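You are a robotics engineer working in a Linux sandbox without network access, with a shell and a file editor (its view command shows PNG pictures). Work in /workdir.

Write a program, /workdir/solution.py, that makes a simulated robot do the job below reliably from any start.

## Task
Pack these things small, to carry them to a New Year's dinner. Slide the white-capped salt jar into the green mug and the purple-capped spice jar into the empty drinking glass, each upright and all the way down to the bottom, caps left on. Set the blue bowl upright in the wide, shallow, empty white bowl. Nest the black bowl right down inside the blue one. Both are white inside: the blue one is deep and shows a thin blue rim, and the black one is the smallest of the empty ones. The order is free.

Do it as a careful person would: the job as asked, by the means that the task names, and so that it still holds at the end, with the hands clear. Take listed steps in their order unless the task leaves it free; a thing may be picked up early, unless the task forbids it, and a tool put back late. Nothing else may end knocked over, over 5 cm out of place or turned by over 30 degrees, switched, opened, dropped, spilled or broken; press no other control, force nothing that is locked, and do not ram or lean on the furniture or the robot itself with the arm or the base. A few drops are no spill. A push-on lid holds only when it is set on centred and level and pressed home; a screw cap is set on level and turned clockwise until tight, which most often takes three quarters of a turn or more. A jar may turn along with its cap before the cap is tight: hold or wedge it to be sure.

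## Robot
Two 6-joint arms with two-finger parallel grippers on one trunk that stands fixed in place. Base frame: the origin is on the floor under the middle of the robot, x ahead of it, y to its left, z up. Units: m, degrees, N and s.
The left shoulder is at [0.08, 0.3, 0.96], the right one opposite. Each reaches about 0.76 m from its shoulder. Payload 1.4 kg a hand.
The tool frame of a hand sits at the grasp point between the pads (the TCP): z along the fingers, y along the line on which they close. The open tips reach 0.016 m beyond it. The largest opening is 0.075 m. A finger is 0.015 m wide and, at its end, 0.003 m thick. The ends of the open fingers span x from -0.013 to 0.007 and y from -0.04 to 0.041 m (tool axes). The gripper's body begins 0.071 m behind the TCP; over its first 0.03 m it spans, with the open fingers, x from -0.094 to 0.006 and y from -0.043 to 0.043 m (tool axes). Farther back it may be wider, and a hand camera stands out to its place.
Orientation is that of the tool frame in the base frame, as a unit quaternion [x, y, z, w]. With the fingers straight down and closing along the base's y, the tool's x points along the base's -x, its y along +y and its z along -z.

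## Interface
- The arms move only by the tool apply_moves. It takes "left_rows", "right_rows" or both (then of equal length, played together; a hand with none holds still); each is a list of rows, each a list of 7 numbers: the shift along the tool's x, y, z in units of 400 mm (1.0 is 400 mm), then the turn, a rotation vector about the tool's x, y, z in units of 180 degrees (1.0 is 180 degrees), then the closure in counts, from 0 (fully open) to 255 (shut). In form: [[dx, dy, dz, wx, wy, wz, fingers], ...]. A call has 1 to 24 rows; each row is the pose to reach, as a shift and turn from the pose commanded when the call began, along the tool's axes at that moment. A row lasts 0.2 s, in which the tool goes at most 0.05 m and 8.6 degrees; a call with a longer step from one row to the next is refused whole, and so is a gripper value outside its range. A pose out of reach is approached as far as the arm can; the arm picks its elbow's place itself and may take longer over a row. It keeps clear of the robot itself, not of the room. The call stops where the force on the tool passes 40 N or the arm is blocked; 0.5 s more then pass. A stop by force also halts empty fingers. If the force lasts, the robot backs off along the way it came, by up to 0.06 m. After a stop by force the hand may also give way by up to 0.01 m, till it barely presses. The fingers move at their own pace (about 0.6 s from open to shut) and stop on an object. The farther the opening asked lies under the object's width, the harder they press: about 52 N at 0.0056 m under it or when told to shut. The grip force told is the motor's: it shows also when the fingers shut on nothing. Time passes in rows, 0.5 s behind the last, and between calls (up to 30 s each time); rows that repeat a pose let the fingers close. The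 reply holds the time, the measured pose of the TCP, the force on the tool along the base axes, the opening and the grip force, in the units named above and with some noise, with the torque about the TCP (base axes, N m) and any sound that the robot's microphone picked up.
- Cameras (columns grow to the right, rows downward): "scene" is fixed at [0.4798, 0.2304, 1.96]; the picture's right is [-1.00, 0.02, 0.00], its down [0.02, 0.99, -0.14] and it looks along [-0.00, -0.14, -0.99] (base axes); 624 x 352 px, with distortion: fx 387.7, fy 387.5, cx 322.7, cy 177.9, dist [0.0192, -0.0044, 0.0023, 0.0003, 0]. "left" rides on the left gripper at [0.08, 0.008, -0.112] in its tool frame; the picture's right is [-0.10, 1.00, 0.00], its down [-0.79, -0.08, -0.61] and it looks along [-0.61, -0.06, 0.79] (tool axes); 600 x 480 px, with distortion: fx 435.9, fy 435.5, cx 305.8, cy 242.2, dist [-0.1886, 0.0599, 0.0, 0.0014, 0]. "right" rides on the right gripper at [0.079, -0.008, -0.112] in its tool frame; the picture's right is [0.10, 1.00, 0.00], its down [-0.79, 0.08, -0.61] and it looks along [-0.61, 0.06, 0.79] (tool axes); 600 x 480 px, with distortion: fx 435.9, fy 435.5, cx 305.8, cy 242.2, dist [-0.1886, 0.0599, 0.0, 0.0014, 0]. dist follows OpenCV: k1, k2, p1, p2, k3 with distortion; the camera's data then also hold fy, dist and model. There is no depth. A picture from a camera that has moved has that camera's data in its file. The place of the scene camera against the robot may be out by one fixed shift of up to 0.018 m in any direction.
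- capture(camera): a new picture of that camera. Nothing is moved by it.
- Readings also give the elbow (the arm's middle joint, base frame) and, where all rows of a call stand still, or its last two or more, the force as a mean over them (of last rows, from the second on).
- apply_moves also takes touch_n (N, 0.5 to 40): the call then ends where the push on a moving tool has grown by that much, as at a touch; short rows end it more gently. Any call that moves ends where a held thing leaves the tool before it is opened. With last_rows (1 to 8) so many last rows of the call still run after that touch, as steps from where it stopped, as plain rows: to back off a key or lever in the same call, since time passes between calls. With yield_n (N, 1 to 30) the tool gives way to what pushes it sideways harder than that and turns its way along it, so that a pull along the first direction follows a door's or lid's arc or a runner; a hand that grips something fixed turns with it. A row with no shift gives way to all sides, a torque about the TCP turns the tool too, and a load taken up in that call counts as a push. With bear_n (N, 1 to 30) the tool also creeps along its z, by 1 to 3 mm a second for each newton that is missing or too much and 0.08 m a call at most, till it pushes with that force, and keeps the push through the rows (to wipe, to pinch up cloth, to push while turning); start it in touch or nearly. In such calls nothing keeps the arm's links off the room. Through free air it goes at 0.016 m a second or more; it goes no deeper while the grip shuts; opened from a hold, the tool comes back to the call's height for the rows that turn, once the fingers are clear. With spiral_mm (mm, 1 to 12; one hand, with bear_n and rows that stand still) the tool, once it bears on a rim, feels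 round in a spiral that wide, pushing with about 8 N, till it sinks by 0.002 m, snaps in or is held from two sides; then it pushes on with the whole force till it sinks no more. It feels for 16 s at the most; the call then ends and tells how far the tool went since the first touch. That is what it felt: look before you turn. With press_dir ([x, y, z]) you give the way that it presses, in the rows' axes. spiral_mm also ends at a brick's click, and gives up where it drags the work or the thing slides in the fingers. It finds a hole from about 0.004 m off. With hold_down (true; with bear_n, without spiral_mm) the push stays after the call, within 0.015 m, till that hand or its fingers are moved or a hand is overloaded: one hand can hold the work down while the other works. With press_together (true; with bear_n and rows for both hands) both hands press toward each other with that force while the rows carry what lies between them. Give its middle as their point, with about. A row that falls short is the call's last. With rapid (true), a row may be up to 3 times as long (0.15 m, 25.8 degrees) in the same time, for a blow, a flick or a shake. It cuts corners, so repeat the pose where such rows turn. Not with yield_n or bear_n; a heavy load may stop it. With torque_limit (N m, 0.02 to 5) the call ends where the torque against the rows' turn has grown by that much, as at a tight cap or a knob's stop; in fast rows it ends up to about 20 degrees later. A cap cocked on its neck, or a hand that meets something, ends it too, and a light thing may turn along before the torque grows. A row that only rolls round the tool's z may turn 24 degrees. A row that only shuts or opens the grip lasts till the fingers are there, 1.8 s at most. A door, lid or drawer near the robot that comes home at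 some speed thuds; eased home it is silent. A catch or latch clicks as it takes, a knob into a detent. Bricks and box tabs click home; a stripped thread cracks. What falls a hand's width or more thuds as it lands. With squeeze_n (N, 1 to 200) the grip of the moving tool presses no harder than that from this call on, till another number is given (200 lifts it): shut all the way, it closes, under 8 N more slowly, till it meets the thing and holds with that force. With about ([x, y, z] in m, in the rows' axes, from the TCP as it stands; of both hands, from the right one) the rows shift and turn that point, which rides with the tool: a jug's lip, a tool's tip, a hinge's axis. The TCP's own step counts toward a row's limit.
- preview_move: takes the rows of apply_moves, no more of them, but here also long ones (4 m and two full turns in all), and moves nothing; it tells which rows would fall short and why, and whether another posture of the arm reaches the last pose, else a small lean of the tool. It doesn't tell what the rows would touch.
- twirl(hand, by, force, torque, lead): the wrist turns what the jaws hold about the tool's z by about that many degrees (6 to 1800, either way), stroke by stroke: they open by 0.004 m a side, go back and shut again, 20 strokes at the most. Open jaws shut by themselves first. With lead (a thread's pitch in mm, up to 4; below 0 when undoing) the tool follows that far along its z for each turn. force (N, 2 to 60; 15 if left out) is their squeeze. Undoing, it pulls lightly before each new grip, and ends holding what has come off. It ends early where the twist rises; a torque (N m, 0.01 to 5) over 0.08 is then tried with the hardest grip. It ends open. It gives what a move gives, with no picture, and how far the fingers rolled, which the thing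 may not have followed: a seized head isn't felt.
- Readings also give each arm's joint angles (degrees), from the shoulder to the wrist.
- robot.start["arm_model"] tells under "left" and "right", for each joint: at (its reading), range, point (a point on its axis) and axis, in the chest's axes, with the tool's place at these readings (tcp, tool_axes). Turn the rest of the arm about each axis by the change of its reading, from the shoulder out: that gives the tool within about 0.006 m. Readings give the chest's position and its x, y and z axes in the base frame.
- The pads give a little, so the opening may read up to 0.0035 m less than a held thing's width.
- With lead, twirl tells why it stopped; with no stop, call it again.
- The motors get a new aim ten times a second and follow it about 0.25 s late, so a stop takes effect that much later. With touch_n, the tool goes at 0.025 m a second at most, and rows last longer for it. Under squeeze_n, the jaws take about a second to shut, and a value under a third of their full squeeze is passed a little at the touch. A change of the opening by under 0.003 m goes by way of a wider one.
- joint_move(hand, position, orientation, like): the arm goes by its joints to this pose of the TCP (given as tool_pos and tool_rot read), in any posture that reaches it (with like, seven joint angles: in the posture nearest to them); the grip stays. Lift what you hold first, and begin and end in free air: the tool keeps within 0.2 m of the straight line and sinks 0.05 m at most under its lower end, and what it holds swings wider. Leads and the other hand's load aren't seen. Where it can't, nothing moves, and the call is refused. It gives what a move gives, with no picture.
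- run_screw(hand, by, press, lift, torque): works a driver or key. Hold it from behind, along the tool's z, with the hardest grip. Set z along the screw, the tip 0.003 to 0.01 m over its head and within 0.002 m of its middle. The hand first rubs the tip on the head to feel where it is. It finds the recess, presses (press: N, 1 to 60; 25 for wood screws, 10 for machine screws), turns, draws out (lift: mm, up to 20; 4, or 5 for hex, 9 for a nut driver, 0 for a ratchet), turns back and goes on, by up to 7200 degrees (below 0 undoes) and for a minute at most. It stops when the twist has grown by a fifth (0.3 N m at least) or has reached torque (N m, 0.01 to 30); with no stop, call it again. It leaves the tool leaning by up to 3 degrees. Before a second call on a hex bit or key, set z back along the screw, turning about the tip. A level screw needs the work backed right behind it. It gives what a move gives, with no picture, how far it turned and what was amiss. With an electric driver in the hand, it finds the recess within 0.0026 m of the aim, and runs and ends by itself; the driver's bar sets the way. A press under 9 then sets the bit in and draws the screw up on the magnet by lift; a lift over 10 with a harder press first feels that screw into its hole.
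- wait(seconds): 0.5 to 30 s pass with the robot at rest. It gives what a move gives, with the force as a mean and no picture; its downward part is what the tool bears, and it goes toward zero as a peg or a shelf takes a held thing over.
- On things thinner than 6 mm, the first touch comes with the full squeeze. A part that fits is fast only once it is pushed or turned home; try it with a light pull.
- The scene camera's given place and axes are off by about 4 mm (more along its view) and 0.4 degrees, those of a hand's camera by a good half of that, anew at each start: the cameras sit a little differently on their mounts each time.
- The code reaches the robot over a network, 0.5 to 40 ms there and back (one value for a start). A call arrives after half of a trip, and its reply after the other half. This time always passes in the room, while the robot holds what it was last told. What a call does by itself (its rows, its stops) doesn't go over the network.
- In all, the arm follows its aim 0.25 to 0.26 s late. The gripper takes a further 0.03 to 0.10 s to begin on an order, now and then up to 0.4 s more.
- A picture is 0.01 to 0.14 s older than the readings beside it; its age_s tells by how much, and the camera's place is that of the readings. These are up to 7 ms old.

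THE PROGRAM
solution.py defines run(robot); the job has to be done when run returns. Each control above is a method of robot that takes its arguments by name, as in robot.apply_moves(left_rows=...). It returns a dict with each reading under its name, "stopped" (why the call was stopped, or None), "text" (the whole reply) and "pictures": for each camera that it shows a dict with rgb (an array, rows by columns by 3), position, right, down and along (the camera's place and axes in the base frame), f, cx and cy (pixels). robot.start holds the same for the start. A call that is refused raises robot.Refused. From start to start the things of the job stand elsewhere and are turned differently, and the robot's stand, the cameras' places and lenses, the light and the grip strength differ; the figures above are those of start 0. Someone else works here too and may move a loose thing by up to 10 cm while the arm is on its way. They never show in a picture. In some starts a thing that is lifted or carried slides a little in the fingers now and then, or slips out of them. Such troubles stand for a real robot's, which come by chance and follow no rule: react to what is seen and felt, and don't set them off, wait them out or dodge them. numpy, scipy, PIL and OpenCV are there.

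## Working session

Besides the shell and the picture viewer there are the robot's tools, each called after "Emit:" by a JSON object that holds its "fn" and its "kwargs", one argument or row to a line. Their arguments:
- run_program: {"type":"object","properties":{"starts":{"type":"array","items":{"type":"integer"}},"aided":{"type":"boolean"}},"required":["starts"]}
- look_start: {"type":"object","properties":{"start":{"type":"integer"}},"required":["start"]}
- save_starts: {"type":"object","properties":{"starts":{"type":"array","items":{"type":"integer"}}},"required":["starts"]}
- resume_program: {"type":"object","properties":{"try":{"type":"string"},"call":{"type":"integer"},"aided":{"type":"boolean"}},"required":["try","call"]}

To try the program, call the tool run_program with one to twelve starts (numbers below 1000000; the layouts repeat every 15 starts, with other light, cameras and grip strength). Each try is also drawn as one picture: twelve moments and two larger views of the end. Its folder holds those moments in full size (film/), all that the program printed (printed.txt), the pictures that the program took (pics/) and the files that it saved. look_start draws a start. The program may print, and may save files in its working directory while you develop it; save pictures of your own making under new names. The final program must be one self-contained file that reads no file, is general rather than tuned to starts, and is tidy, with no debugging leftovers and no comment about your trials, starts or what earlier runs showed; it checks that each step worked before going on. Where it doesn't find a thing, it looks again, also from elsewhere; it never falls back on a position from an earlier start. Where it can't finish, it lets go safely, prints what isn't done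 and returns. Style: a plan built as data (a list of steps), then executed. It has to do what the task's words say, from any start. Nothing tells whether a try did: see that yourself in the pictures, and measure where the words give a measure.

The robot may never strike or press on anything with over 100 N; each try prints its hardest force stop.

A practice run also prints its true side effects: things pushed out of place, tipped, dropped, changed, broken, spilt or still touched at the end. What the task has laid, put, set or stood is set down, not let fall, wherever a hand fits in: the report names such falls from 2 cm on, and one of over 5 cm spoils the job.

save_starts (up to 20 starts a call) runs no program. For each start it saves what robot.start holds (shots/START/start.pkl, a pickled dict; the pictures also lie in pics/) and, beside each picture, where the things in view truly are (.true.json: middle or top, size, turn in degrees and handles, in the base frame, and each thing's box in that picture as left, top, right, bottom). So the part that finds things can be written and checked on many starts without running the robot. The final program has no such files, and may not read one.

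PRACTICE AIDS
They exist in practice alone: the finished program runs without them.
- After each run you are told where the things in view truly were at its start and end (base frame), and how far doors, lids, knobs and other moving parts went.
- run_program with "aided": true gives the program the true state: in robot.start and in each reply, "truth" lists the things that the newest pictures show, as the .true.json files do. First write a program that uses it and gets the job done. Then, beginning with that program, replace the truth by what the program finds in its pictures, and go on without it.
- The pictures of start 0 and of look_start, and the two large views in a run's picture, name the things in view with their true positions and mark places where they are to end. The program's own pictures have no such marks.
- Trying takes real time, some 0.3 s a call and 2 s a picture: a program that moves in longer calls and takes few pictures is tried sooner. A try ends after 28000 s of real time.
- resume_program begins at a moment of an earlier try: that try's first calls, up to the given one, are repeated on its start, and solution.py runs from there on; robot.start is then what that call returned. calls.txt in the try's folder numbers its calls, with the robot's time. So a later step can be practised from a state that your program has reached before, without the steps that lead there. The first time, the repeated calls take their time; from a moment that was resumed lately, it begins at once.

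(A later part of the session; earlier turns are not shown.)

```bash
cd /workdir && wc -l src/*.py && ls dev runs
```

```text
  208 src/p1_base.py
  615 src/p2_vision.py
  250 src/p3_hand.py
  280 src/p4_room.py
  242 src/p5_plan.py
  336 src/p6_job.py
 1931 total
dev:
build.py
cal1.py
cal2.py
cases.py
common.py
e1.py
e2.py
e3.py
e4.py
ed.py
fake.py
fake2.py
feas.py
feas2.py
fing.py
harness.py
hooks.py
kin.py
mont.py
mv0.py
prof.py
replay.py
s.sh
src_bak1
src_bak2
src_bak3
t_14.py
t_again.py
t_again2.py
t_again3.py
t_det.py
t_edge.py
t_fing.py
t_glass.py
t_glass2.py
t_held.py
t_imp.py
t_imp0.py
t_lost.py
t_lost0.py
t_lost2.py
t_lying.py
t_pep.py
t_plan.py
t_play.py
t_route.py
t_score.py
t_track.py
t_truth.py
vis0.py
x1.py
x2.py
x3.py
x4.py
x5.py
x6.py
x7.py

runs:
002_start0
003_start0
003_start2
004_start0
004_start2
005_start0
006_start0
006_start14
006_start3
006_start5
006_start7
006_start8
007_start2
008_start1
008_start2
008_start4
009_start2
010_start1
010_start2
010_start4
011_start15
011_start18
011_start20
011_start21
011_start22
011_start23
011_start24
011_start25
012_start15
012_start16
012_start17
012_start18
012_start19
012_start21
016_start14
016_start15
016_start2
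016_start25
```

```bash
cd /workdir && cat src/p6_job.py
```

```text
# ------------------------------------------------------------------ skills

CARRYING_SPEED = 0.12
FREE_SPEED = 0.2


def rise(hand):
    """Brings a hand up from in front of the counter, keeping back from its edge."""
    back = hand.pose.shifted([-0.03, 0, 0.02])
    hand.through(back, back.shifted(0.115 * UP), speed=FREE_SPEED)
    place = np.array([0.33, hand.pose.p[1], 1.16])
    hand.follow(hand.path_by_joints(Pose(place, tool_axes(hand.bearing(place), np.radians(32)))), FREE_SPEED)


def parking(hand):
    """A pose beside the counter's working area, out of the scene camera's way."""
    return Pose(np.array([0.22, 0.46 * hand.outward, 1.16]), tool_axes(hand.outward * np.pi / 4, np.pi / 4))


def travel(room, hand, goal, gap=0.035):
    hand.follow(route(room, hand, goal, gap), CARRYING_SPEED if hand.held else FREE_SPEED)


def park(room, hand):
    if not hand.pose.near(parking(hand), 0.04):
        travel(room, hand, parking(hand))


def step_back(room, hand):
    """Brings a hand out of a narrow place after a trouble, and parks it if it is empty."""
    for _ in range(4):
        try:
            if not hand.held:
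                hand.set_opening(min(hand.opening + 0.015, FULL_OPENING))
            hand.back_out()
            if not hand.held:
                park(room, hand)
                hand.set_opening(FULL_OPENING)
            return
        except Trouble:
            hand.way_out = [hand.drawn_back()]
    raise Trouble(f"the {hand.side} arm doesn't get free")


@contextmanager
def guarded(room, hand):
    """Ends what the hand does at a trouble, and has it step back."""
    try:
        yield
    except Trouble as trouble:
        print(trouble)
        step_back(room, hand)


def go_to_view(room, hand, point, pitch, roll=0, swerve=0):
    """Brings a hand to where its camera sees the point, with angles in degrees; tells whether it could."""
    pose = viewpoint(room, hand, point, *np.radians([pitch, hand.outward * roll, hand.outward * swerve]))
    if pose:
        with guarded(room, hand):
            travel(room, hand, pose)
            hand.play(np.zeros((2, 6)))
            return True
    return False


# What each hand looks at to find its errors: the nearest of some things, with pitch, roll and swerve.
SURVEY = [(("blue", "black"), 25, 0, 0), (("white",), 30, 80, 0), (("salt", "spice"), 50, 0, 20),
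          (("mug",), 55, 0, -20), (("white",), 30, -80, 0), (("white",), 40, 0, 0)]


def survey(room):
    """Takes pictures of the things with both hands."""
    shots = []
    for hand in room.hands:
        for names, *angles in SURVEY:
            things = [room.things[name] for name in names if name in room.things] or room.things.values()
            thing = min(things, key=lambda thing: np.linalg.norm(thing.foot - hand.chain.base))
            if go_to_view(room, hand, thing.middle, *angles):
                shots.append(room.shoot(hand))
        step_back(room, hand)
    return shots


def get_ready(room):
    """Finds the things, and the errors of arms and cameras."""
    for hand in room.hands:
        rise(hand)
        hand.follow(hand.path_by_joints(parking(hand)), FREE_SPEED)
    for _ in range(3):
        room.find_things()
        if not room.unseen:
            break
    if len(room.things) < 3:
        raise Trouble("too few of the things are in view")
    room.calibrate(survey(room))


def lookouts(last):
    """Points to look at, with pitch, roll and swerve: a thing's last place, if any, and then the whole counter."""
    if last:
        yield from [(last.middle, 48 if last.is_jar else 40, 0, 0), (last.middle, 30, 0, 30)]
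    for aside in (0.0, 0.3, -0.3):
        yield np.array([0.6, aside, COUNTER + 0.04]), 35, 0, 0


def seek(room, name):
    """Looks for a thing from above and through the hands' cameras till its pose is sure."""
    above = room.shoot().view
    for point, *angles in lookouts(room.things.get(name)):
        for hand in sorted(room.hands, key=lambda hand: np.linalg.norm(point - hand.chain.base)):
            if name in room.unseen and go_to_view(room, hand, point, *angles):
                room.look(hand)
                room.find_again(name, [above, room.views[1]], point)
                step_back(room, hand)


def watch(room, hand, thing):
    """Looks, and gives up the plan if anything has moved or the watched thing isn't at its place."""
    for name in room.look(hand, thing):
        raise Trouble(f"the {SHAPES[name].label} has moved")
    if thing and thing.name in room.unseen:
        room.find_again(thing.name, room.views, thing.foot)
        raise Trouble(f"the {thing.shape.label} isn't at its place")


def line_up(room, hand, watched, plan):
    """Brings the hand to the top of a way down that is planned anew after each look; returns the way."""
    path = route(room, hand, plan().poses.at(0), 0.02)
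    far = np.flatnonzero(np.linalg.norm(path.p - path.p[-1], axis=1) > 0.1)
    if len(far) > 5:
        hand.follow(path.at(slice(far[-1] + 1)), CARRYING_SPEED if hand.held else FREE_SPEED)
        watch(room, hand, watched)
    for looks in range(4):
        way = plan(staying=looks > 0)
        if way.merit < TIGHT / 3:
            raise Trouble(f"the {hand.side} hand has no room")
        if looks and hand.pose.near(way.poses.at(0), 0.005):
            break
        if not hand.pose.near(way.poses.at(0), 0.02):
            travel(room, hand, way.poses.at(0), 0.02)
        hand.settle(way.poses.at(0), 0.004)
        watch(room, hand, watched)
    return way.poses


def descend(hand, poses):
    """Goes down through poses in short steps, and gives up where the hand is held back."""
    steps = straight([hand.pose, *poses], 0.022, np.radians(8))
    for index in range(1, len(steps.p)):
        hand.way_out.insert(0, steps.at(index - 1))
        hand.through(steps.at(index), speed=0.04)
        if hand.pose.p[2] > steps.p[index, 2] + 0.011:
            raise Trouble(f"the {hand.side} hand is held back on its way down")


def pick(room, hand, thing, hold):
    """Takes hold of a thing and lifts it a little."""
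    container = room.container_of(thing)
    way = line_up(room, hand, thing, partial(way_down, room, hand, hold, thing, container, True))
    relative = thing.pose.inverse().times(way.at(3))
    hand.set_opening(picking_opening(thing, container))
    descend(hand, [way.at(2)])
    watch(room, hand, thing)
    grasp = thing.pose.times(relative)
    descend(hand, [grasp])
    hand.settle(grasp, 0.003)
    watch(room, hand, thing)
    grip = room.views[-1].pose.times(hand.mount.inverse()).inverse().times(thing.pose)
    if thing.is_jar:
        hand.imprint = Imprint(room.views[-1], thing)
        grip = between_pads(grip)
    hand.empty_sag = hand.sag
    hand.set_opening(0.0, squeeze_n=50)
    low, high = GRASPS[thing.name].widths
    if not low < hand.opening < high:
        raise Trouble(f"the fingers haven't taken the {thing.shape.label} well")
    hand.held, hand.grip = thing, grip
    hand.way_out = [way.at(2), way.at(1)]
    hand.back_out()
    room.look(hand)


def between_pads(grip):
    """A jar's pose in tool axes once the closing fingers have centred it."""
    axis = grip.R[:, 2]
    gripped = grip.p - axis * dot(axis, grip.p)
    return grip.turned_about(gripped, turn_onto(axis, unit(axis * [1, 0, 1]))).shifted(gripped * [0, -1, 0])


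def let_go(hand):
    """Opens the fingers just enough, and draws them off the thing."""
    thing, hand.held = hand.held, None
    hand.set_opening(GRASPS[thing.name].release)
    if not thing.is_jar:
        outward, slope = unit(flat(hand.pose.p - thing.foot)), wall_slope(thing)
        up_the_wall = np.cos(slope) * UP + np.sin(slope) * outward
        hand.way_out = [hand.pose.shifted(0.045 * up_the_wall - 0.002 * outward)]
    hand.back_out()
    hand.set_opening(FULL_OPENING)


def place(room, hand, rest, container):
    """Sets the held thing down in a container, or else on the counter in the pose of rest."""
    thing = hand.held

    def plan(staying=False):
        if container:
            rest.pose = Pose(floor_of(container), np.eye(3))
        elif not room.is_free(rest):
            raise Trouble(f"the place for the {thing.shape.label} is taken")
        return way_down(room, hand, hand.grip.inverse(), rest, container, staying=staying)

    way = line_up(room, hand, container, plan)
    descend(hand, [way.at(1), way.at(2), way.at(3).shifted(0.012 * UP)])
    hand.set_down(way.at(3))
    thing.pose = Pose(flat(thing.foot) + rest.foot[2] * UP, rest.pose.R)
    let_go(hand)


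def put_aside(room, hand):
    """Sets the held thing down on the free spot that the hand reaches best."""
    rests = [Thing.standing(hand.held.name, spot) for spot in room.free_spots(hand.held)]
    if rests:
        place(room, hand, max(rests, key=lambda rest: way_down(room, hand, hand.grip.inverse(), rest).merit), None)


def give_up(room, hand):
    """Lowers the held thing onto whatever is under it, and lets it go."""
    thing, start = hand.held, hand.pose
    height = thing.pose.to_base(thing.skin())[:, 2].min() - COUNTER
    with suppress(Trouble):
        hand.play(np.linspace(0, 1, 9)[1:, None] * np.r_[-height * start.R[2], 0, 0, 0], touch_n=8)
    hand.way_out = [start]
    if hand.held:
        let_go(hand)


def transfer(room, thing, move):
    """Makes a move, and ends with the hand empty and parked whatever comes of it."""
    hand = move.hand
    with guarded(room, hand):
        pick(room, hand, thing, move.hold)
    to_goal = partial(place, rest=move.rest, container=move.container)
    for action in [to_goal] * 3 + [put_aside] * 2 + [give_up]:
        if hand.held:
            with guarded(room, hand):
                action(room, hand)
    room.unseen.add(thing.name)
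    step_back(room, hand)


def pull(room, hand, bowl):
    """Draws the white bowl a little toward the hand's shoulder, with the open fingers inside it."""
    bearing = hand.bearing(bowl.foot)
    axes = tool_axes(bearing, np.radians(25))

    def tips_at(toward, height=0.027):
        return Pose(bowl.foot - toward * level(bearing) + height * UP - axes @ FINGER_FRONT[0], axes)

    with guarded(room, hand):
        travel(room, hand, tips_at(0.025, 0.09), 0.02)
        watch(room, hand, bowl)
        descend(hand, [tips_at(0.025)])
        hand.settle(tips_at(0.025))
        hand.way_out = [tips_at(0.04 + PULL), tips_at(0.04 + PULL, 0.09)]
        hand.through(tips_at(0.055 + PULL), speed=0.025)
        hand.back_out()
        bowl.pose = bowl.pose.shifted(-PULL * level(bearing))
    room.unseen.add(bowl.name)
    step_back(room, hand)
    seek(room, bowl.name)


# ----------------------------------------------------------------- the job

# A step puts a thing into a container; it may have to wait for another step.
Step = namedtuple("Step", "thing container after")
BLUE_IN_WHITE = Step("blue", "white", None)
PLAN = [
    Step("spice", "glass", None),
    BLUE_IN_WHITE,
    Step("black", "blue", BLUE_IN_WHITE),
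    Step("salt", "mug", None),
]
PASSES = 3
ATTEMPTS = 5


def things_of(room, step):
    """The step's thing and container, which are sought if need be; None for one that isn't found."""
    for name in (step.container, step.thing):
        if name in room.unseen:
            seek(room, name)
    return [None if name in room.unseen else room.things[name] for name in (step.thing, step.container)]


def is_done(room, step):
    thing, container = things_of(room, step)
    return bool(thing and container and room.container_of(thing) is container
                and thing.tilt < np.radians(8) and thing.foot[2] < floor_of(container)[2] + 0.008)


def carry_out(room, step):
    """Works at a step till it is done, or no way is left."""
    for _ in range(ATTEMPTS):
        if is_done(room, step) or {step.thing, step.container} & room.unseen:
            return
        thing, container = things_of(room, step)
        if set(room.contents(container)) - {thing}:
            return
        move = next_move(room, thing, container)
        if move.merit >= TIGHT:
            transfer(room, thing, move)
            room.look()
        elif not room.pulled and (hand := helpful_pull(room, thing, container)):
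            room.pulled = True
            pull(room, hand, room.things["white"])
        else:
            return


def run(robot):
    room = Room(robot)
    open_steps = PLAN
    try:
        get_ready(room)
        for step in PLAN * PASSES:
            if not step.after or is_done(room, step.after):
                carry_out(room, step)
        open_steps = [step for step in PLAN if not is_done(room, step)]
    except Trouble as trouble:
        print(f"Giving up: {trouble}")
    for step in open_steps:
        print(f"Not done: the {SHAPES[step.thing].label} isn't seen in the {SHAPES[step.container].label}.")
```

```bash
cd /workdir && cat src/p5_plan.py
```

```text
# ---------------------------------------------------------------- planning

def levelled(hand, path):
    """The path turned so that the held thing is upright, except near its ends."""
    axes = path.R @ hand.grip.R[:, 2]
    shares = np.linspace(0, 1, len(axes))[:, None]
    wanted = UP + (axes[0] - UP) * np.maximum(1 - 3 * shares, 0) + (axes[-1] - UP) * np.maximum(2 * shares - 1, 0)
    return Pose(path.p, turn_onto(axes, unit(wanted)) @ path.R)


def gaps_at(room, hand, poses):
    """The clearance of the hand, with what it holds, at each pose."""
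    if not hand.held:
        return room.hand_clearance(hand, poses, hand.opening)
    absent = [hand.held.name]
    return np.minimum(room.hand_clearance(hand, poses, hand.opening, absent),
                      room.clearance(poses.times(hand.grip).to_base(hand.held.skin()), 0.0, absent))


def gaps_wanted(room, hand, path, gap):
    """The gap to keep at each pose of a path, which is less near ends that are in a narrow place."""
    first, last = gaps_at(room, hand, path.at([0, -1]))
    from_start, to_end = (np.linalg.norm(path.p - path.p[index], axis=1) for index in (0, -1))
    return np.minimum(gap, np.minimum(first + 0.2 * from_start, last + 0.2 * to_end) - 0.002)


def arched(room, hand, path, gap):
    """The path raised as far as the gap demands, and drawn in where the arm wouldn't reach.

    A held thing is also brought down that far, so that it doesn't fall deep if it slips.
    """
    ends = hand.angles(path.at([0, -1]))
    bend = min(ends[:, 2].min() + hand.errors[2], np.radians(35))
    least = np.minimum(hand.chain.limits[:, 0] + 0.04, ends.min(0))
    most = np.maximum(hand.chain.limits[:, 1] - 0.04, ends.max(0))

    def at_heights(heights):
        poses = Pose(flat(path.p) + heights[..., None] * UP, path.R + 0 * heights[..., None, None])
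        return hand.pose_at(np.clip(hand.angles(poses, bend), least, most))

    step, own = 0.008, path.p[:, 2]
    heights = (own[[0, -1]].min() + 0 * own if hand.held else own) + np.arange(0, 0.2, step)[:, None]
    tight = gaps_at(room, hand, at_heights(heights)) < gaps_wanted(room, hand, path, gap + 0.002)
    needed = np.where(tight, heights + step, heights[0]).max(0)
    needed[[0, -1]] = own[[0, -1]]
    apart = np.linalg.norm(flat(path.p[:, None] - path.p), axis=-1)
    poses = at_heights((needed - 1.5 * apart).max(1))
    return straight([path.at(0), *(poses.at(index) for index in range(len(own))), path.at(-1)])


def route(room, hand, goal, gap):
    """A path to the goal within the arm's reach that keeps the gap, or nearly."""
    plain = hand.path_by_joints(goal)
    for base in [levelled(hand, plain), plain] if hand.held else [plain]:
        path = arched(room, hand, base, gap)
        lack = np.max(gaps_wanted(room, hand, path, gap) - gaps_at(room, hand, path))
        if hand.reaches(path) and lack < gap / 2:
            return path
    raise Trouble(f"the {hand.side} arm finds no clear way")


def viewpoint(room, hand, point, pitch, roll, swerve):
    """A pose from which the hand's camera sees the point past its fingers, or None."""
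    sight = unit(np.array([-0.32, 0.0, 1.0]))
    for extra in np.radians([0, 5, 10, 15]):
        for distance in (0.33, 0.38, 0.29):
            R = tool_axes(hand.bearing(point) + swerve, pitch + extra, roll)
            pose = Pose(point - R @ (distance * sight + hand.mount.p), R)
            if hand.spare(pose) > 0.012 and room.hand_clearance(hand, pose, FULL_OPENING) > 0.04:
                return pose
    return None


# Pairs of leans in degrees, at the top and at the bottom of a way down. They lengthen the reach.
JAR_LEANS = [(0, 0), (4, 0), (8, 0), (12, 0), (12, 2), (14, 4)]
BOWL_LEANS = [(0, 0), (10, 0), (20, 0), (30, 0)]
# The merit of a way is the least of its spare reach and its clearance.
TIGHT = 0.003
ENOUGH = 0.008
PLENTY = 0.025
# How far the white bowl may be pulled out of the way.
PULL = 0.037

# A way is a row of tool poses from above down to where a thing rests.
Way = namedtuple("Way", "merit poses")
# A move takes a thing by a hold, which is the tool's pose in the thing's axes, to a pose of rest.
Move = namedtuple("Move", "merit hand hold rest container")
NO_MOVE = Move(0.0, None, None, None, None)
merit_of = attrgetter("merit")


def wall_slope(bowl):
    """The angle from upright of the part of a bowl's wall that is gripped."""
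    radii, heights = np.array(bowl.shape.outline).T
    depth = GRASPS[bowl.name].depth
    return np.arctan2(bowl.radius - np.interp(bowl.height - depth, heights, radii), depth)


def holds(thing):
    """All holds on a thing: a jar by its cap, or lying by its body, at any pitch; a bowl by its rim."""
    depth = GRASPS[thing.name].depth
    if thing.lies:
        R = tool_axes(0.0, np.radians(np.r_[-140:-39:10, 40:141:10]))
        return Pose((thing.height - 0.028) * UP - R @ [0.001, 0, 0.009], R)
    if thing.is_jar:
        R = tool_axes(0.0, np.radians(np.arange(36, 92, 3)))
        return Pose((thing.height - depth) * UP - R @ [0.007, 0, 0.008], R)
    slope = wall_slope(thing)
    slants = np.radians([0, 22, 45] * 2)
    R = tool_axes(0.0, slope, np.radians([90] * 3 + [-90] * 3)) @ turn(-slants[:, None] * [0, 1, 0])
    half_depths = (depth - 0.006 * np.sin(slants))[:, None] / 2
    mid_finger = np.radians(22.5)
    pads = [0.001, 0, 0.016] - half_depths / np.cos(slants - mid_finger)[:, None] * [
        np.sin(mid_finger), 0, np.cos(mid_finger)]
    on_wall = [0.002 - thing.radius, 0, thing.height] + half_depths * tool_axes(0.0, slope)[:, 2]
    return Pose(on_wall - (R @ pads[..., None])[..., 0], R)


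def hang(thing, hold, container):
    """How far above a container's floor a jar still is when the fingers meet the rim."""
    if not (container and thing.is_jar):
        return 0.0
    points = hold.to_base(finger_points(2 * thing.radius, 1, 0.002))
    over_rim = np.hypot(points[..., 0], points[..., 1]) > container.radius - 0.006
    below = container.height - container.shape.floor - points[..., 2]
    return np.max(below * over_rim)


def picking_opening(thing, container):
    return GRASPS[thing.name].narrow if container else FULL_OPENING


def room_for_hand(room, hand, poses, thing, container, picking):
    """The hand's clearance at each of some poses on its way down to a thing at rest."""
    if not picking:
        touched = [container.name, "handle", "white"] if container else []
        return room.hand_clearance(hand, poses, GRASPS[thing.name].release, [thing.name], touched)
    opening = picking_opening(thing, container)
    gaps = room.hand_clearance(hand, poses, opening, touched=[thing.name, container and container.name])
    if container:
        fingers = np.vstack([both_fingers(share * opening, 0.01) for share in (0.5, 1)])
        gaps = np.minimum(gaps, container.distance(poses.to_base(fingers), hollow=True).min(-1))
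    return gaps


def way_down(room, hand, hold, thing, container=None, picking=False, staying=False):
    """The best way for a hand to come down, with this hold, to a thing at rest.

    When staying, it is the way that turns the hand least.
    """
    depth = container.height - container.shape.floor if container else 0.0
    low = 0.0 if picking else hang(thing, hold, container)
    rises = np.linspace(max(depth + 0.025, 0.05 if thing.is_jar else 0.065), low, 4)
    leans = np.radians(JAR_LEANS if thing.is_jar else BOWL_LEANS)
    lean = np.linspace(leans[:, 0], leans[:, 1], len(rises), axis=-1)
    bearing = hand.bearing(thing.foot)
    tipping = turn(-lean.reshape(-1, 1) * level(bearing + np.pi / 2)).reshape(*lean.shape, 3, 3)
    pivots = np.maximum(depth - rises, 0)[:, None] / 2 * UP
    outward = UP if thing.lies else thing.axis
    feet = thing.foot + rises[:, None] * outward + pivots - (tipping @ pivots[..., None])[..., 0]
    swerves = np.radians(np.arange(-180, 180, 7.5))
    if staying:
        present = hand.pose.R @ hold.R.T
        ahead = turn_onto(present[:, 2], thing.axis) @ present
    elif thing.lies:
        ahead = tool_axes(heading_of(thing.axis), np.pi / 2, np.pi * (hold.R[0, 2] < 0))
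    else:
        ahead = turn_onto(UP, thing.axis) @ turn((bearing - heading_of(hold.R[:, 2])) * UP)
    poses = Pose(feet, tipping @ (turn(swerves[:, None] * thing.axis) @ ahead)[:, None, None]).times(hold)
    poses = Pose(poses.p.reshape(-1, len(rises), 3), poses.R.reshape(-1, len(rises), 3, 3))
    cost = ((0.04 if staying else 0.001) * np.abs(swerves)[:, None] + leans @ [0.012, 0.04]).ravel() + 0.03 * low
    merit = np.minimum(hand.spare(poses).min(1), PLENTY)
    usable = merit > 0
    if usable.any():
        gaps = room_for_hand(room, hand, poses.at(usable), thing, container, picking)
        merit[usable] = np.minimum(merit[usable], gaps.min(1))
    best = np.argmax(np.where(merit < ENOUGH, 4 * merit - 0.03, merit) - cost)
    return Way(merit[best] if merit[best] < ENOUGH else max(merit[best] - cost[best], ENOUGH), poses.at(best))


def merits(room, every, thing, container=None, picking=False):
    """The merit of the best way down to a thing at rest, for each hand and each of every hold."""
    return np.array([[way_down(room, hand, every.at(index), thing, container, picking).merit
                      for index in range(len(every.p))] for hand in room.hands])


def moves(room, thing, rests, container=None):
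    """For each of some poses of rest, given as things, the best move that brings the thing there."""
    every = holds(thing)
    picks = merits(room, every, thing, room.container_of(thing), picking=True)
    for rest in rests:
        places = merits(room, every, rest, container)
        merit = np.minimum(picks, places)
        hand, index = np.unravel_index(np.argmax(merit + 0.05 * (picks + places)), merit.shape)
        yield Move(merit[hand, index], room.hands[hand], every.at(index), rest, container)


def packing_move(room, thing, container):
    """The best move that brings a thing straight into its container."""
    with room.supposing([thing]):
        return next(moves(room, thing, [Thing.standing(thing.name, floor_of(container))], container))


def righting_move(room, jar):
    """The move that stands a lying jar up, or else lays it where that is easier."""
    spots = room.free_spots(jar)
    upright = [Thing.standing(jar.name, spot) for spot in spots]
    move = max(moves(room, jar, upright), key=merit_of, default=NO_MOVE)
    if move.merit < ENOUGH:
        lying = [Thing.lying(jar.name, spot, heading) for spot in spots for heading in np.radians([110, 180, 250])]
        move = max([move, *moves(room, jar, filter(room.is_free, lying))], key=merit_of)
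    return move


def next_move(room, thing, container):
    """The move that brings a thing into its container, or else to a spot from which one does."""
    if thing.lies:
        return righting_move(room, thing)
    move = packing_move(room, thing, container)
    if move.merit < ENOUGH + 0.002:
        for first in moves(room, thing, [Thing.standing(thing.name, spot) for spot in room.free_spots(thing)]):
            if first.merit > move.merit:
                relay = first._replace(merit=min(first.merit, packing_move(room, first.rest, container).merit))
                move = max(move, relay, key=lambda option: option.merit + 0.003 * bool(option.container))
    return move


def helpful_pull(room, thing, container):
    """The hand that gives a thing a way by pulling the empty white bowl toward itself, or None."""
    bowl = room.things.get("white")
    if bowl not in room.seen_things() or room.contents(bowl):
        return None
    options = []
    for hand in room.hands:
        moved = Thing.standing(bowl.name, bowl.foot - PULL * level(hand.bearing(bowl.foot)))
        if room.is_free(moved) and moved.foot[0] > room.edge + 0.075:
            with room.supposing([moved]):
                options.append((next_move(room, thing, container).merit, hand))
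    merit, hand = max(options, key=lambda option: option[0], default=(0, None))
    return hand if merit >= TIGHT else None
```

```bash
cd /workdir && cat src/p3_hand.py
```

```text
# ------------------------------------------------------------------- hands

def along_lines(corners, spacing):
    """Evenly spaced rows between one corner and the next; the first three columns are places."""
    corners = np.array(corners, float)
    return np.vstack([np.linspace(a, b, int(np.linalg.norm(b[:3] - a[:3]) / spacing) + 2)
                      for a, b in zip(corners, corners[1:])])


# A finger's edges from tip to root, as (x, distance behind the pad's face, z) in tool axes.
FINGER_FRONT = [(.007, 0, .016), (.007, 0, -.06)]
FINGER_OUTSIDE = [(.007, .0024, .016), (.007, .007, -.011), (.007, .0237, -.052)]
FINGER_BACK = [(-.005, 0, .016), (-.05, .003, -.029), (-.08, .003, -.06)]

# The rest of a hand, as lines of balls (x, y, z, radius) in tool axes.
HAND_LINES = [
    [(.085, -.006, -.118, .015), (.085, .006, -.118, .015)],
    [(.07, 0, -.115, .008), (.01, 0, -.115, .008)],
    [(.004, -.045, -.073, .002), (.004, .045, -.073, .002), (-.092, .045, -.073, .002),
     (-.092, -.045, -.073, .002), (.004, -.045, -.073, .002), (.004, -.05, -.1, .002),
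     (.004, .05, -.1, .002), (-.092, .05, -.1, .002), (-.092, -.05, -.1, .002)],
    [(-.043, 0, -.12, .036), (-.043, 0, -.24, .04)],
]
LINK_RADIUS = 0.042
# How far friction lets each joint trail its command, to either side.
PLAY = np.radians([0.2, 0.5, 0.35, 0.35, 0.3, 0.2])
CUBE = np.array([(x, y, z) for x in (-1, 1) for y in (-1, 1) for z in (-1, 1)])

# How far the fingers reach down a cap or a bowl's wall, the range of openings that a good grip
# has, an opening that frees the thing, and one with which to take it out of a container.
Grasp = namedtuple("Grasp", "depth widths release narrow")
GRASPS = {
    "blue": Grasp(.029, (.0025, .02), .04, .06),
    "black": Grasp(.018, (.0015, .008), .013, .026),
    "salt": Grasp(.013, (.046, .058), .06, .07),
    "spice": Grasp(.015, (.032, .044), .046, .06),
}


def finger_edge(corners, opening, side):
    return np.array(corners) * [1, side, 1] + [0, side * opening / 2, 0]


def finger_points(opening, side, spacing):
    return np.vstack([along_lines(finger_edge(corners, opening, side), spacing)
                      for corners in (FINGER_FRONT, FINGER_OUTSIDE, FINGER_BACK)])


def both_fingers(opening, spacing):
    return np.vstack([finger_points(opening, side, spacing) for side in (1, -1)])


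class Fingers:
    """The outline of a hand's own open fingers, in tool axes."""

    pose = Pose(np.zeros(3), np.eye(3))

    def samples(self, view):
        for side in (1, -1):
            for corners, inward in ((FINGER_OUTSIDE, -side), (FINGER_BACK[:2], side)):
                line = finger_edge(corners, FULL_OPENING, side)
                for a, b in zip(line, line[1:]):
                    points = a + np.linspace(0.15, 0.85, 20)[:, None] * (b - a)
                    yield Samples(DARK, points, unit(b - a) + 0 * points, [0, inward, 0] + 0 * points)


def eased(count):
    """Shares of a way, one for each row, that begin and end gently."""
    steps = np.minimum(np.minimum(np.arange(count) + 1, count - np.arange(count)), 3)
    return np.cumsum(steps) / steps.sum()


class Hand:
    """One arm with its gripper and camera.

    Its poses are real ones. They differ from the readings by errors: six joint offsets, a shift
    of the arm's base, and a shift and a turn of the hand. The joints are soft: they trail their
    command by lead, through friction, and by sag, through load.
    """

    def __init__(self, robot, side):
        self.robot, self.side = robot, side
        self.outward = 1 if side == "left" else -1
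        self.chain = Chain(robot.start["arm_model"][side], np.array(robot.start["chest position"]))
        self.errors = np.zeros(15)
        self.note(robot.start)
        self.mount = self.reading.inverse().times(View(robot.start["pictures"][side]).pose)
        self.lead = self.sag = self.empty_sag = np.zeros(6)
        self.closure = 0
        # The held thing, its pose in tool axes, and the look of a jar when it was taken.
        self.held = self.grip = self.imprint = None
        # The poses by which the hand gets out of a narrow place.
        self.way_out = []

    def note(self, reply):
        self.reading = Pose(np.array(reply[self.side + "_tool_pos"]),
                            Rotation.from_quat(reply[self.side + "_tool_rot"]).as_matrix())
        self.opening = reply[self.side + "_grip_width"]

    def pose_at(self, angles):
        """The real pose at which the joints read these angles."""
        pose = self.chain.place(angles + self.errors[:6])[0]
        return pose.shifted(self.errors[6:9]).times(Pose(self.errors[9:12], turn(self.errors[12:])))

    def real(self, reading):
        return self.pose_at(self.chain.joints(reading)[0])

    def on_chain(self, pose):
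        """A real pose without the errors of base and hand."""
        return pose.shifted(-self.errors[6:9]).times(Pose(self.errors[9:12], turn(self.errors[12:])).inverse())

    def angles(self, pose, bend=0.0):
        """What the joints read at a real pose."""
        return self.chain.joints(self.on_chain(pose), bend)[0] - self.errors[:6]

    def path_by_joints(self, goal):
        start, end = self.angles(self.pose), self.angles(goal)
        return self.pose_at(np.linspace(start, end, int(np.abs(end - start).max() / 0.03) + 21))

    def spare(self, poses):
        """What is left of the arm's reach at these poses."""
        return self.chain.spare(self.on_chain(poses), self.errors[:6])

    def reaches(self, path):
        """Whether the arm can follow a close row of poses without a jump of its joints."""
        steps = np.diff(self.angles(path), axis=0)
        return np.abs(steps).max() < 0.6 and self.spare(path).min() > min(0, self.spare(self.pose) - 0.001)

    @property
    def pose(self):
        return self.real(self.reading)

    def error_slopes(self, reading):
        """How the camera's pose at this reading changes with each of the errors."""
        pose, points, axes = self.chain.place(self.chain.joints(reading)[0] + self.errors[:6])
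        camera = pose.times(self.mount).p
        return np.hstack([swing(camera, points, axes), slide(np.eye(3)),
                          slide(pose.R.T), swing(camera, pose.p, pose.R.T)])

    def bearing(self, point):
        return heading_of(point - self.chain.base)

    def drawn_back(self):
        """A pose a little above the present one and nearer to the shoulder."""
        return self.pose.shifted(0.035 * UP - 0.015 * level(self.bearing(self.pose.p)))

    def balls(self, poses):
        """Centres and radii of balls that stand for hand and forearm, without the fingers."""
        hand = np.vstack([along_lines(line, 0.03) for line in HAND_LINES])
        joints = self.chain.place(self.chain.joints(poses)[0])[1]
        forearm = [joints[..., 3, :] + share * (joints[..., 2, :] - joints[..., 3, :]) for share in (0, 0.25)]
        return (np.concatenate([poses.to_base(hand[:, :3]), np.stack(forearm, -2)], -2),
                np.r_[hand[:, 3], [LINK_RADIUS] * len(forearm)])

    def cover(self, view, own=False):
        """Leaves out of a view what this arm covers; own tells that it is the hand's own view."""
        pose = self.pose
        for side in (1, -1):
            view.hide(pose.to_base(finger_points(self.opening, side, 0.01)), 6 if own else 2)
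        if own:
            view.free[int(0.76 * len(view.free)):] = 0
            return
        lines = [along_lines(line, 1.0) for line in HAND_LINES]
        parts = [(pose.to_base(line[:, :3]), line[:, 3].max() + 0.004) for line in lines]
        _, joints, axes = self.chain.place(self.chain.joints(pose)[0])
        parts += [(joints[index:index + 2], LINK_RADIUS) for index in range(4)]
        parts.append((joints[4:5] + 0.055 * axes[4], 0.035))
        for centres, radius in parts:
            view.hide((centres[:, None] + radius * CUBE).reshape(-1, 3), 2)

    def play(self, rows, **options):
        """Sends rows of (shift, turn) in the tool's axes."""
        rows = [[*(row[:3] / 0.4), *(row[3:] / np.pi), self.closure] for row in rows]
        try:
            reply = self.robot.apply_moves(**{self.side + "_rows": rows}, **options)
        except self.robot.Refused as refusal:
            raise Trouble(f"the {self.side} arm's move was refused: {refusal}") from refusal
        self.note(reply)
        stop, thing = reply["stopped"], self.held
        if thing:
            thing.pose = self.pose.times(self.grip)
            if self.opening < GRASPS[thing.name].widths[0] or "left the tool" in str(stop):
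                stop = f"the {thing.shape.label} has slipped out"
                thing.pose, self.held = Pose(flat(thing.foot) + COUNTER * UP, np.eye(3)), None
                self.way_out = self.way_out or [self.drawn_back()]
        if stop:
            self.lead = self.sag = np.zeros(6)
            raise Trouble(f"{self.side} arm: {stop}")

    def commands(self, path, sag):
        """The poses to command for a path, along which the joints' sag changes to this one."""
        angles = self.angles(row_of([self.pose, path.at(slice(1, None))]))
        leads = [self.lead]
        for step in np.diff(angles, axis=0):
            leads.append(np.clip(leads[-1] + 4 * step, -PLAY, PLAY))
        return self.chain.place(angles + leads + np.linspace(self.sag, sag, len(angles)))[0]

    def follow(self, path, speed, unloading=False):
        """Goes along a close row of poses, which begins where the hand is, at about this speed.

        When unloading, the arm ceases on the way to bear what it holds.
        """
        if not self.reaches(path):
            raise Trouble(f"the {self.side} arm doesn't reach")
        sag = self.empty_sag if unloading else self.sag
        aims = self.commands(path, sag)
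        twists = aims.at(slice(-1)).twist_to(aims.at(slice(1, None)))
        rows = np.maximum(np.linalg.norm(twists[:, :3], axis=1) / 0.2 / speed,
                          np.linalg.norm(twists[:, 3:], axis=1) / np.radians(min(7.5, 1 + 35 * speed)))
        marks = np.r_[0, np.cumsum(rows + 1e-6)]
        calls = int(marks[-1] / 21) + 1
        start = aims.at(0)
        for part in range(calls):
            length = marks[-1] / calls
            places = np.interp(length * (part + eased(int(length) + 3)), marks, np.arange(len(marks)))
            index = np.minimum(places.astype(int), len(twists) - 1)
            poses = aims.at(index).twisted((places - index)[:, None] * twists[index])
            shifts = start.twist_to(poses)
            self.play(np.hstack([shifts[:, :3] @ start.R, shifts[:, 3:] @ start.R]))
            start = poses.at(-1)
        trail = self.chain.joints(start)[0] - self.chain.joints(self.reading)[0]
        self.lead = np.clip(trail - sag, -PLAY, PLAY)
        self.sag = trail - self.lead

    def through(self, *poses, speed=0.06, unloading=False):
        self.follow(straight([self.pose, *poses]), speed, unloading)

    def settle(self, goal, within=0.0025):
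        """Goes to a goal in free air, and corrects for the soft joints."""
        for _ in range(3):
            if not self.pose.near(goal, within):
                self.through(goal)

    def set_down(self, goal):
        """Lowers what the hand holds onto a support, and takes the strain out of the arm."""
        self.through(goal.shifted(-0.005 * UP), speed=0.025, unloading=True)
        self.through(self.pose, speed=0.025, unloading=True)

    def back_out(self):
        """Leaves a narrow place by the way it came."""
        poses, self.way_out = self.way_out, []
        if poses:
            self.through(*poses, speed=0.05)
            self.settle(poses[-1], 0.006)

    def set_opening(self, opening, **options):
        self.closure = float(np.clip(255 * (1 - opening / FULL_OPENING), 0, 255))
        self.play(np.zeros((2, 6)), **options)
```

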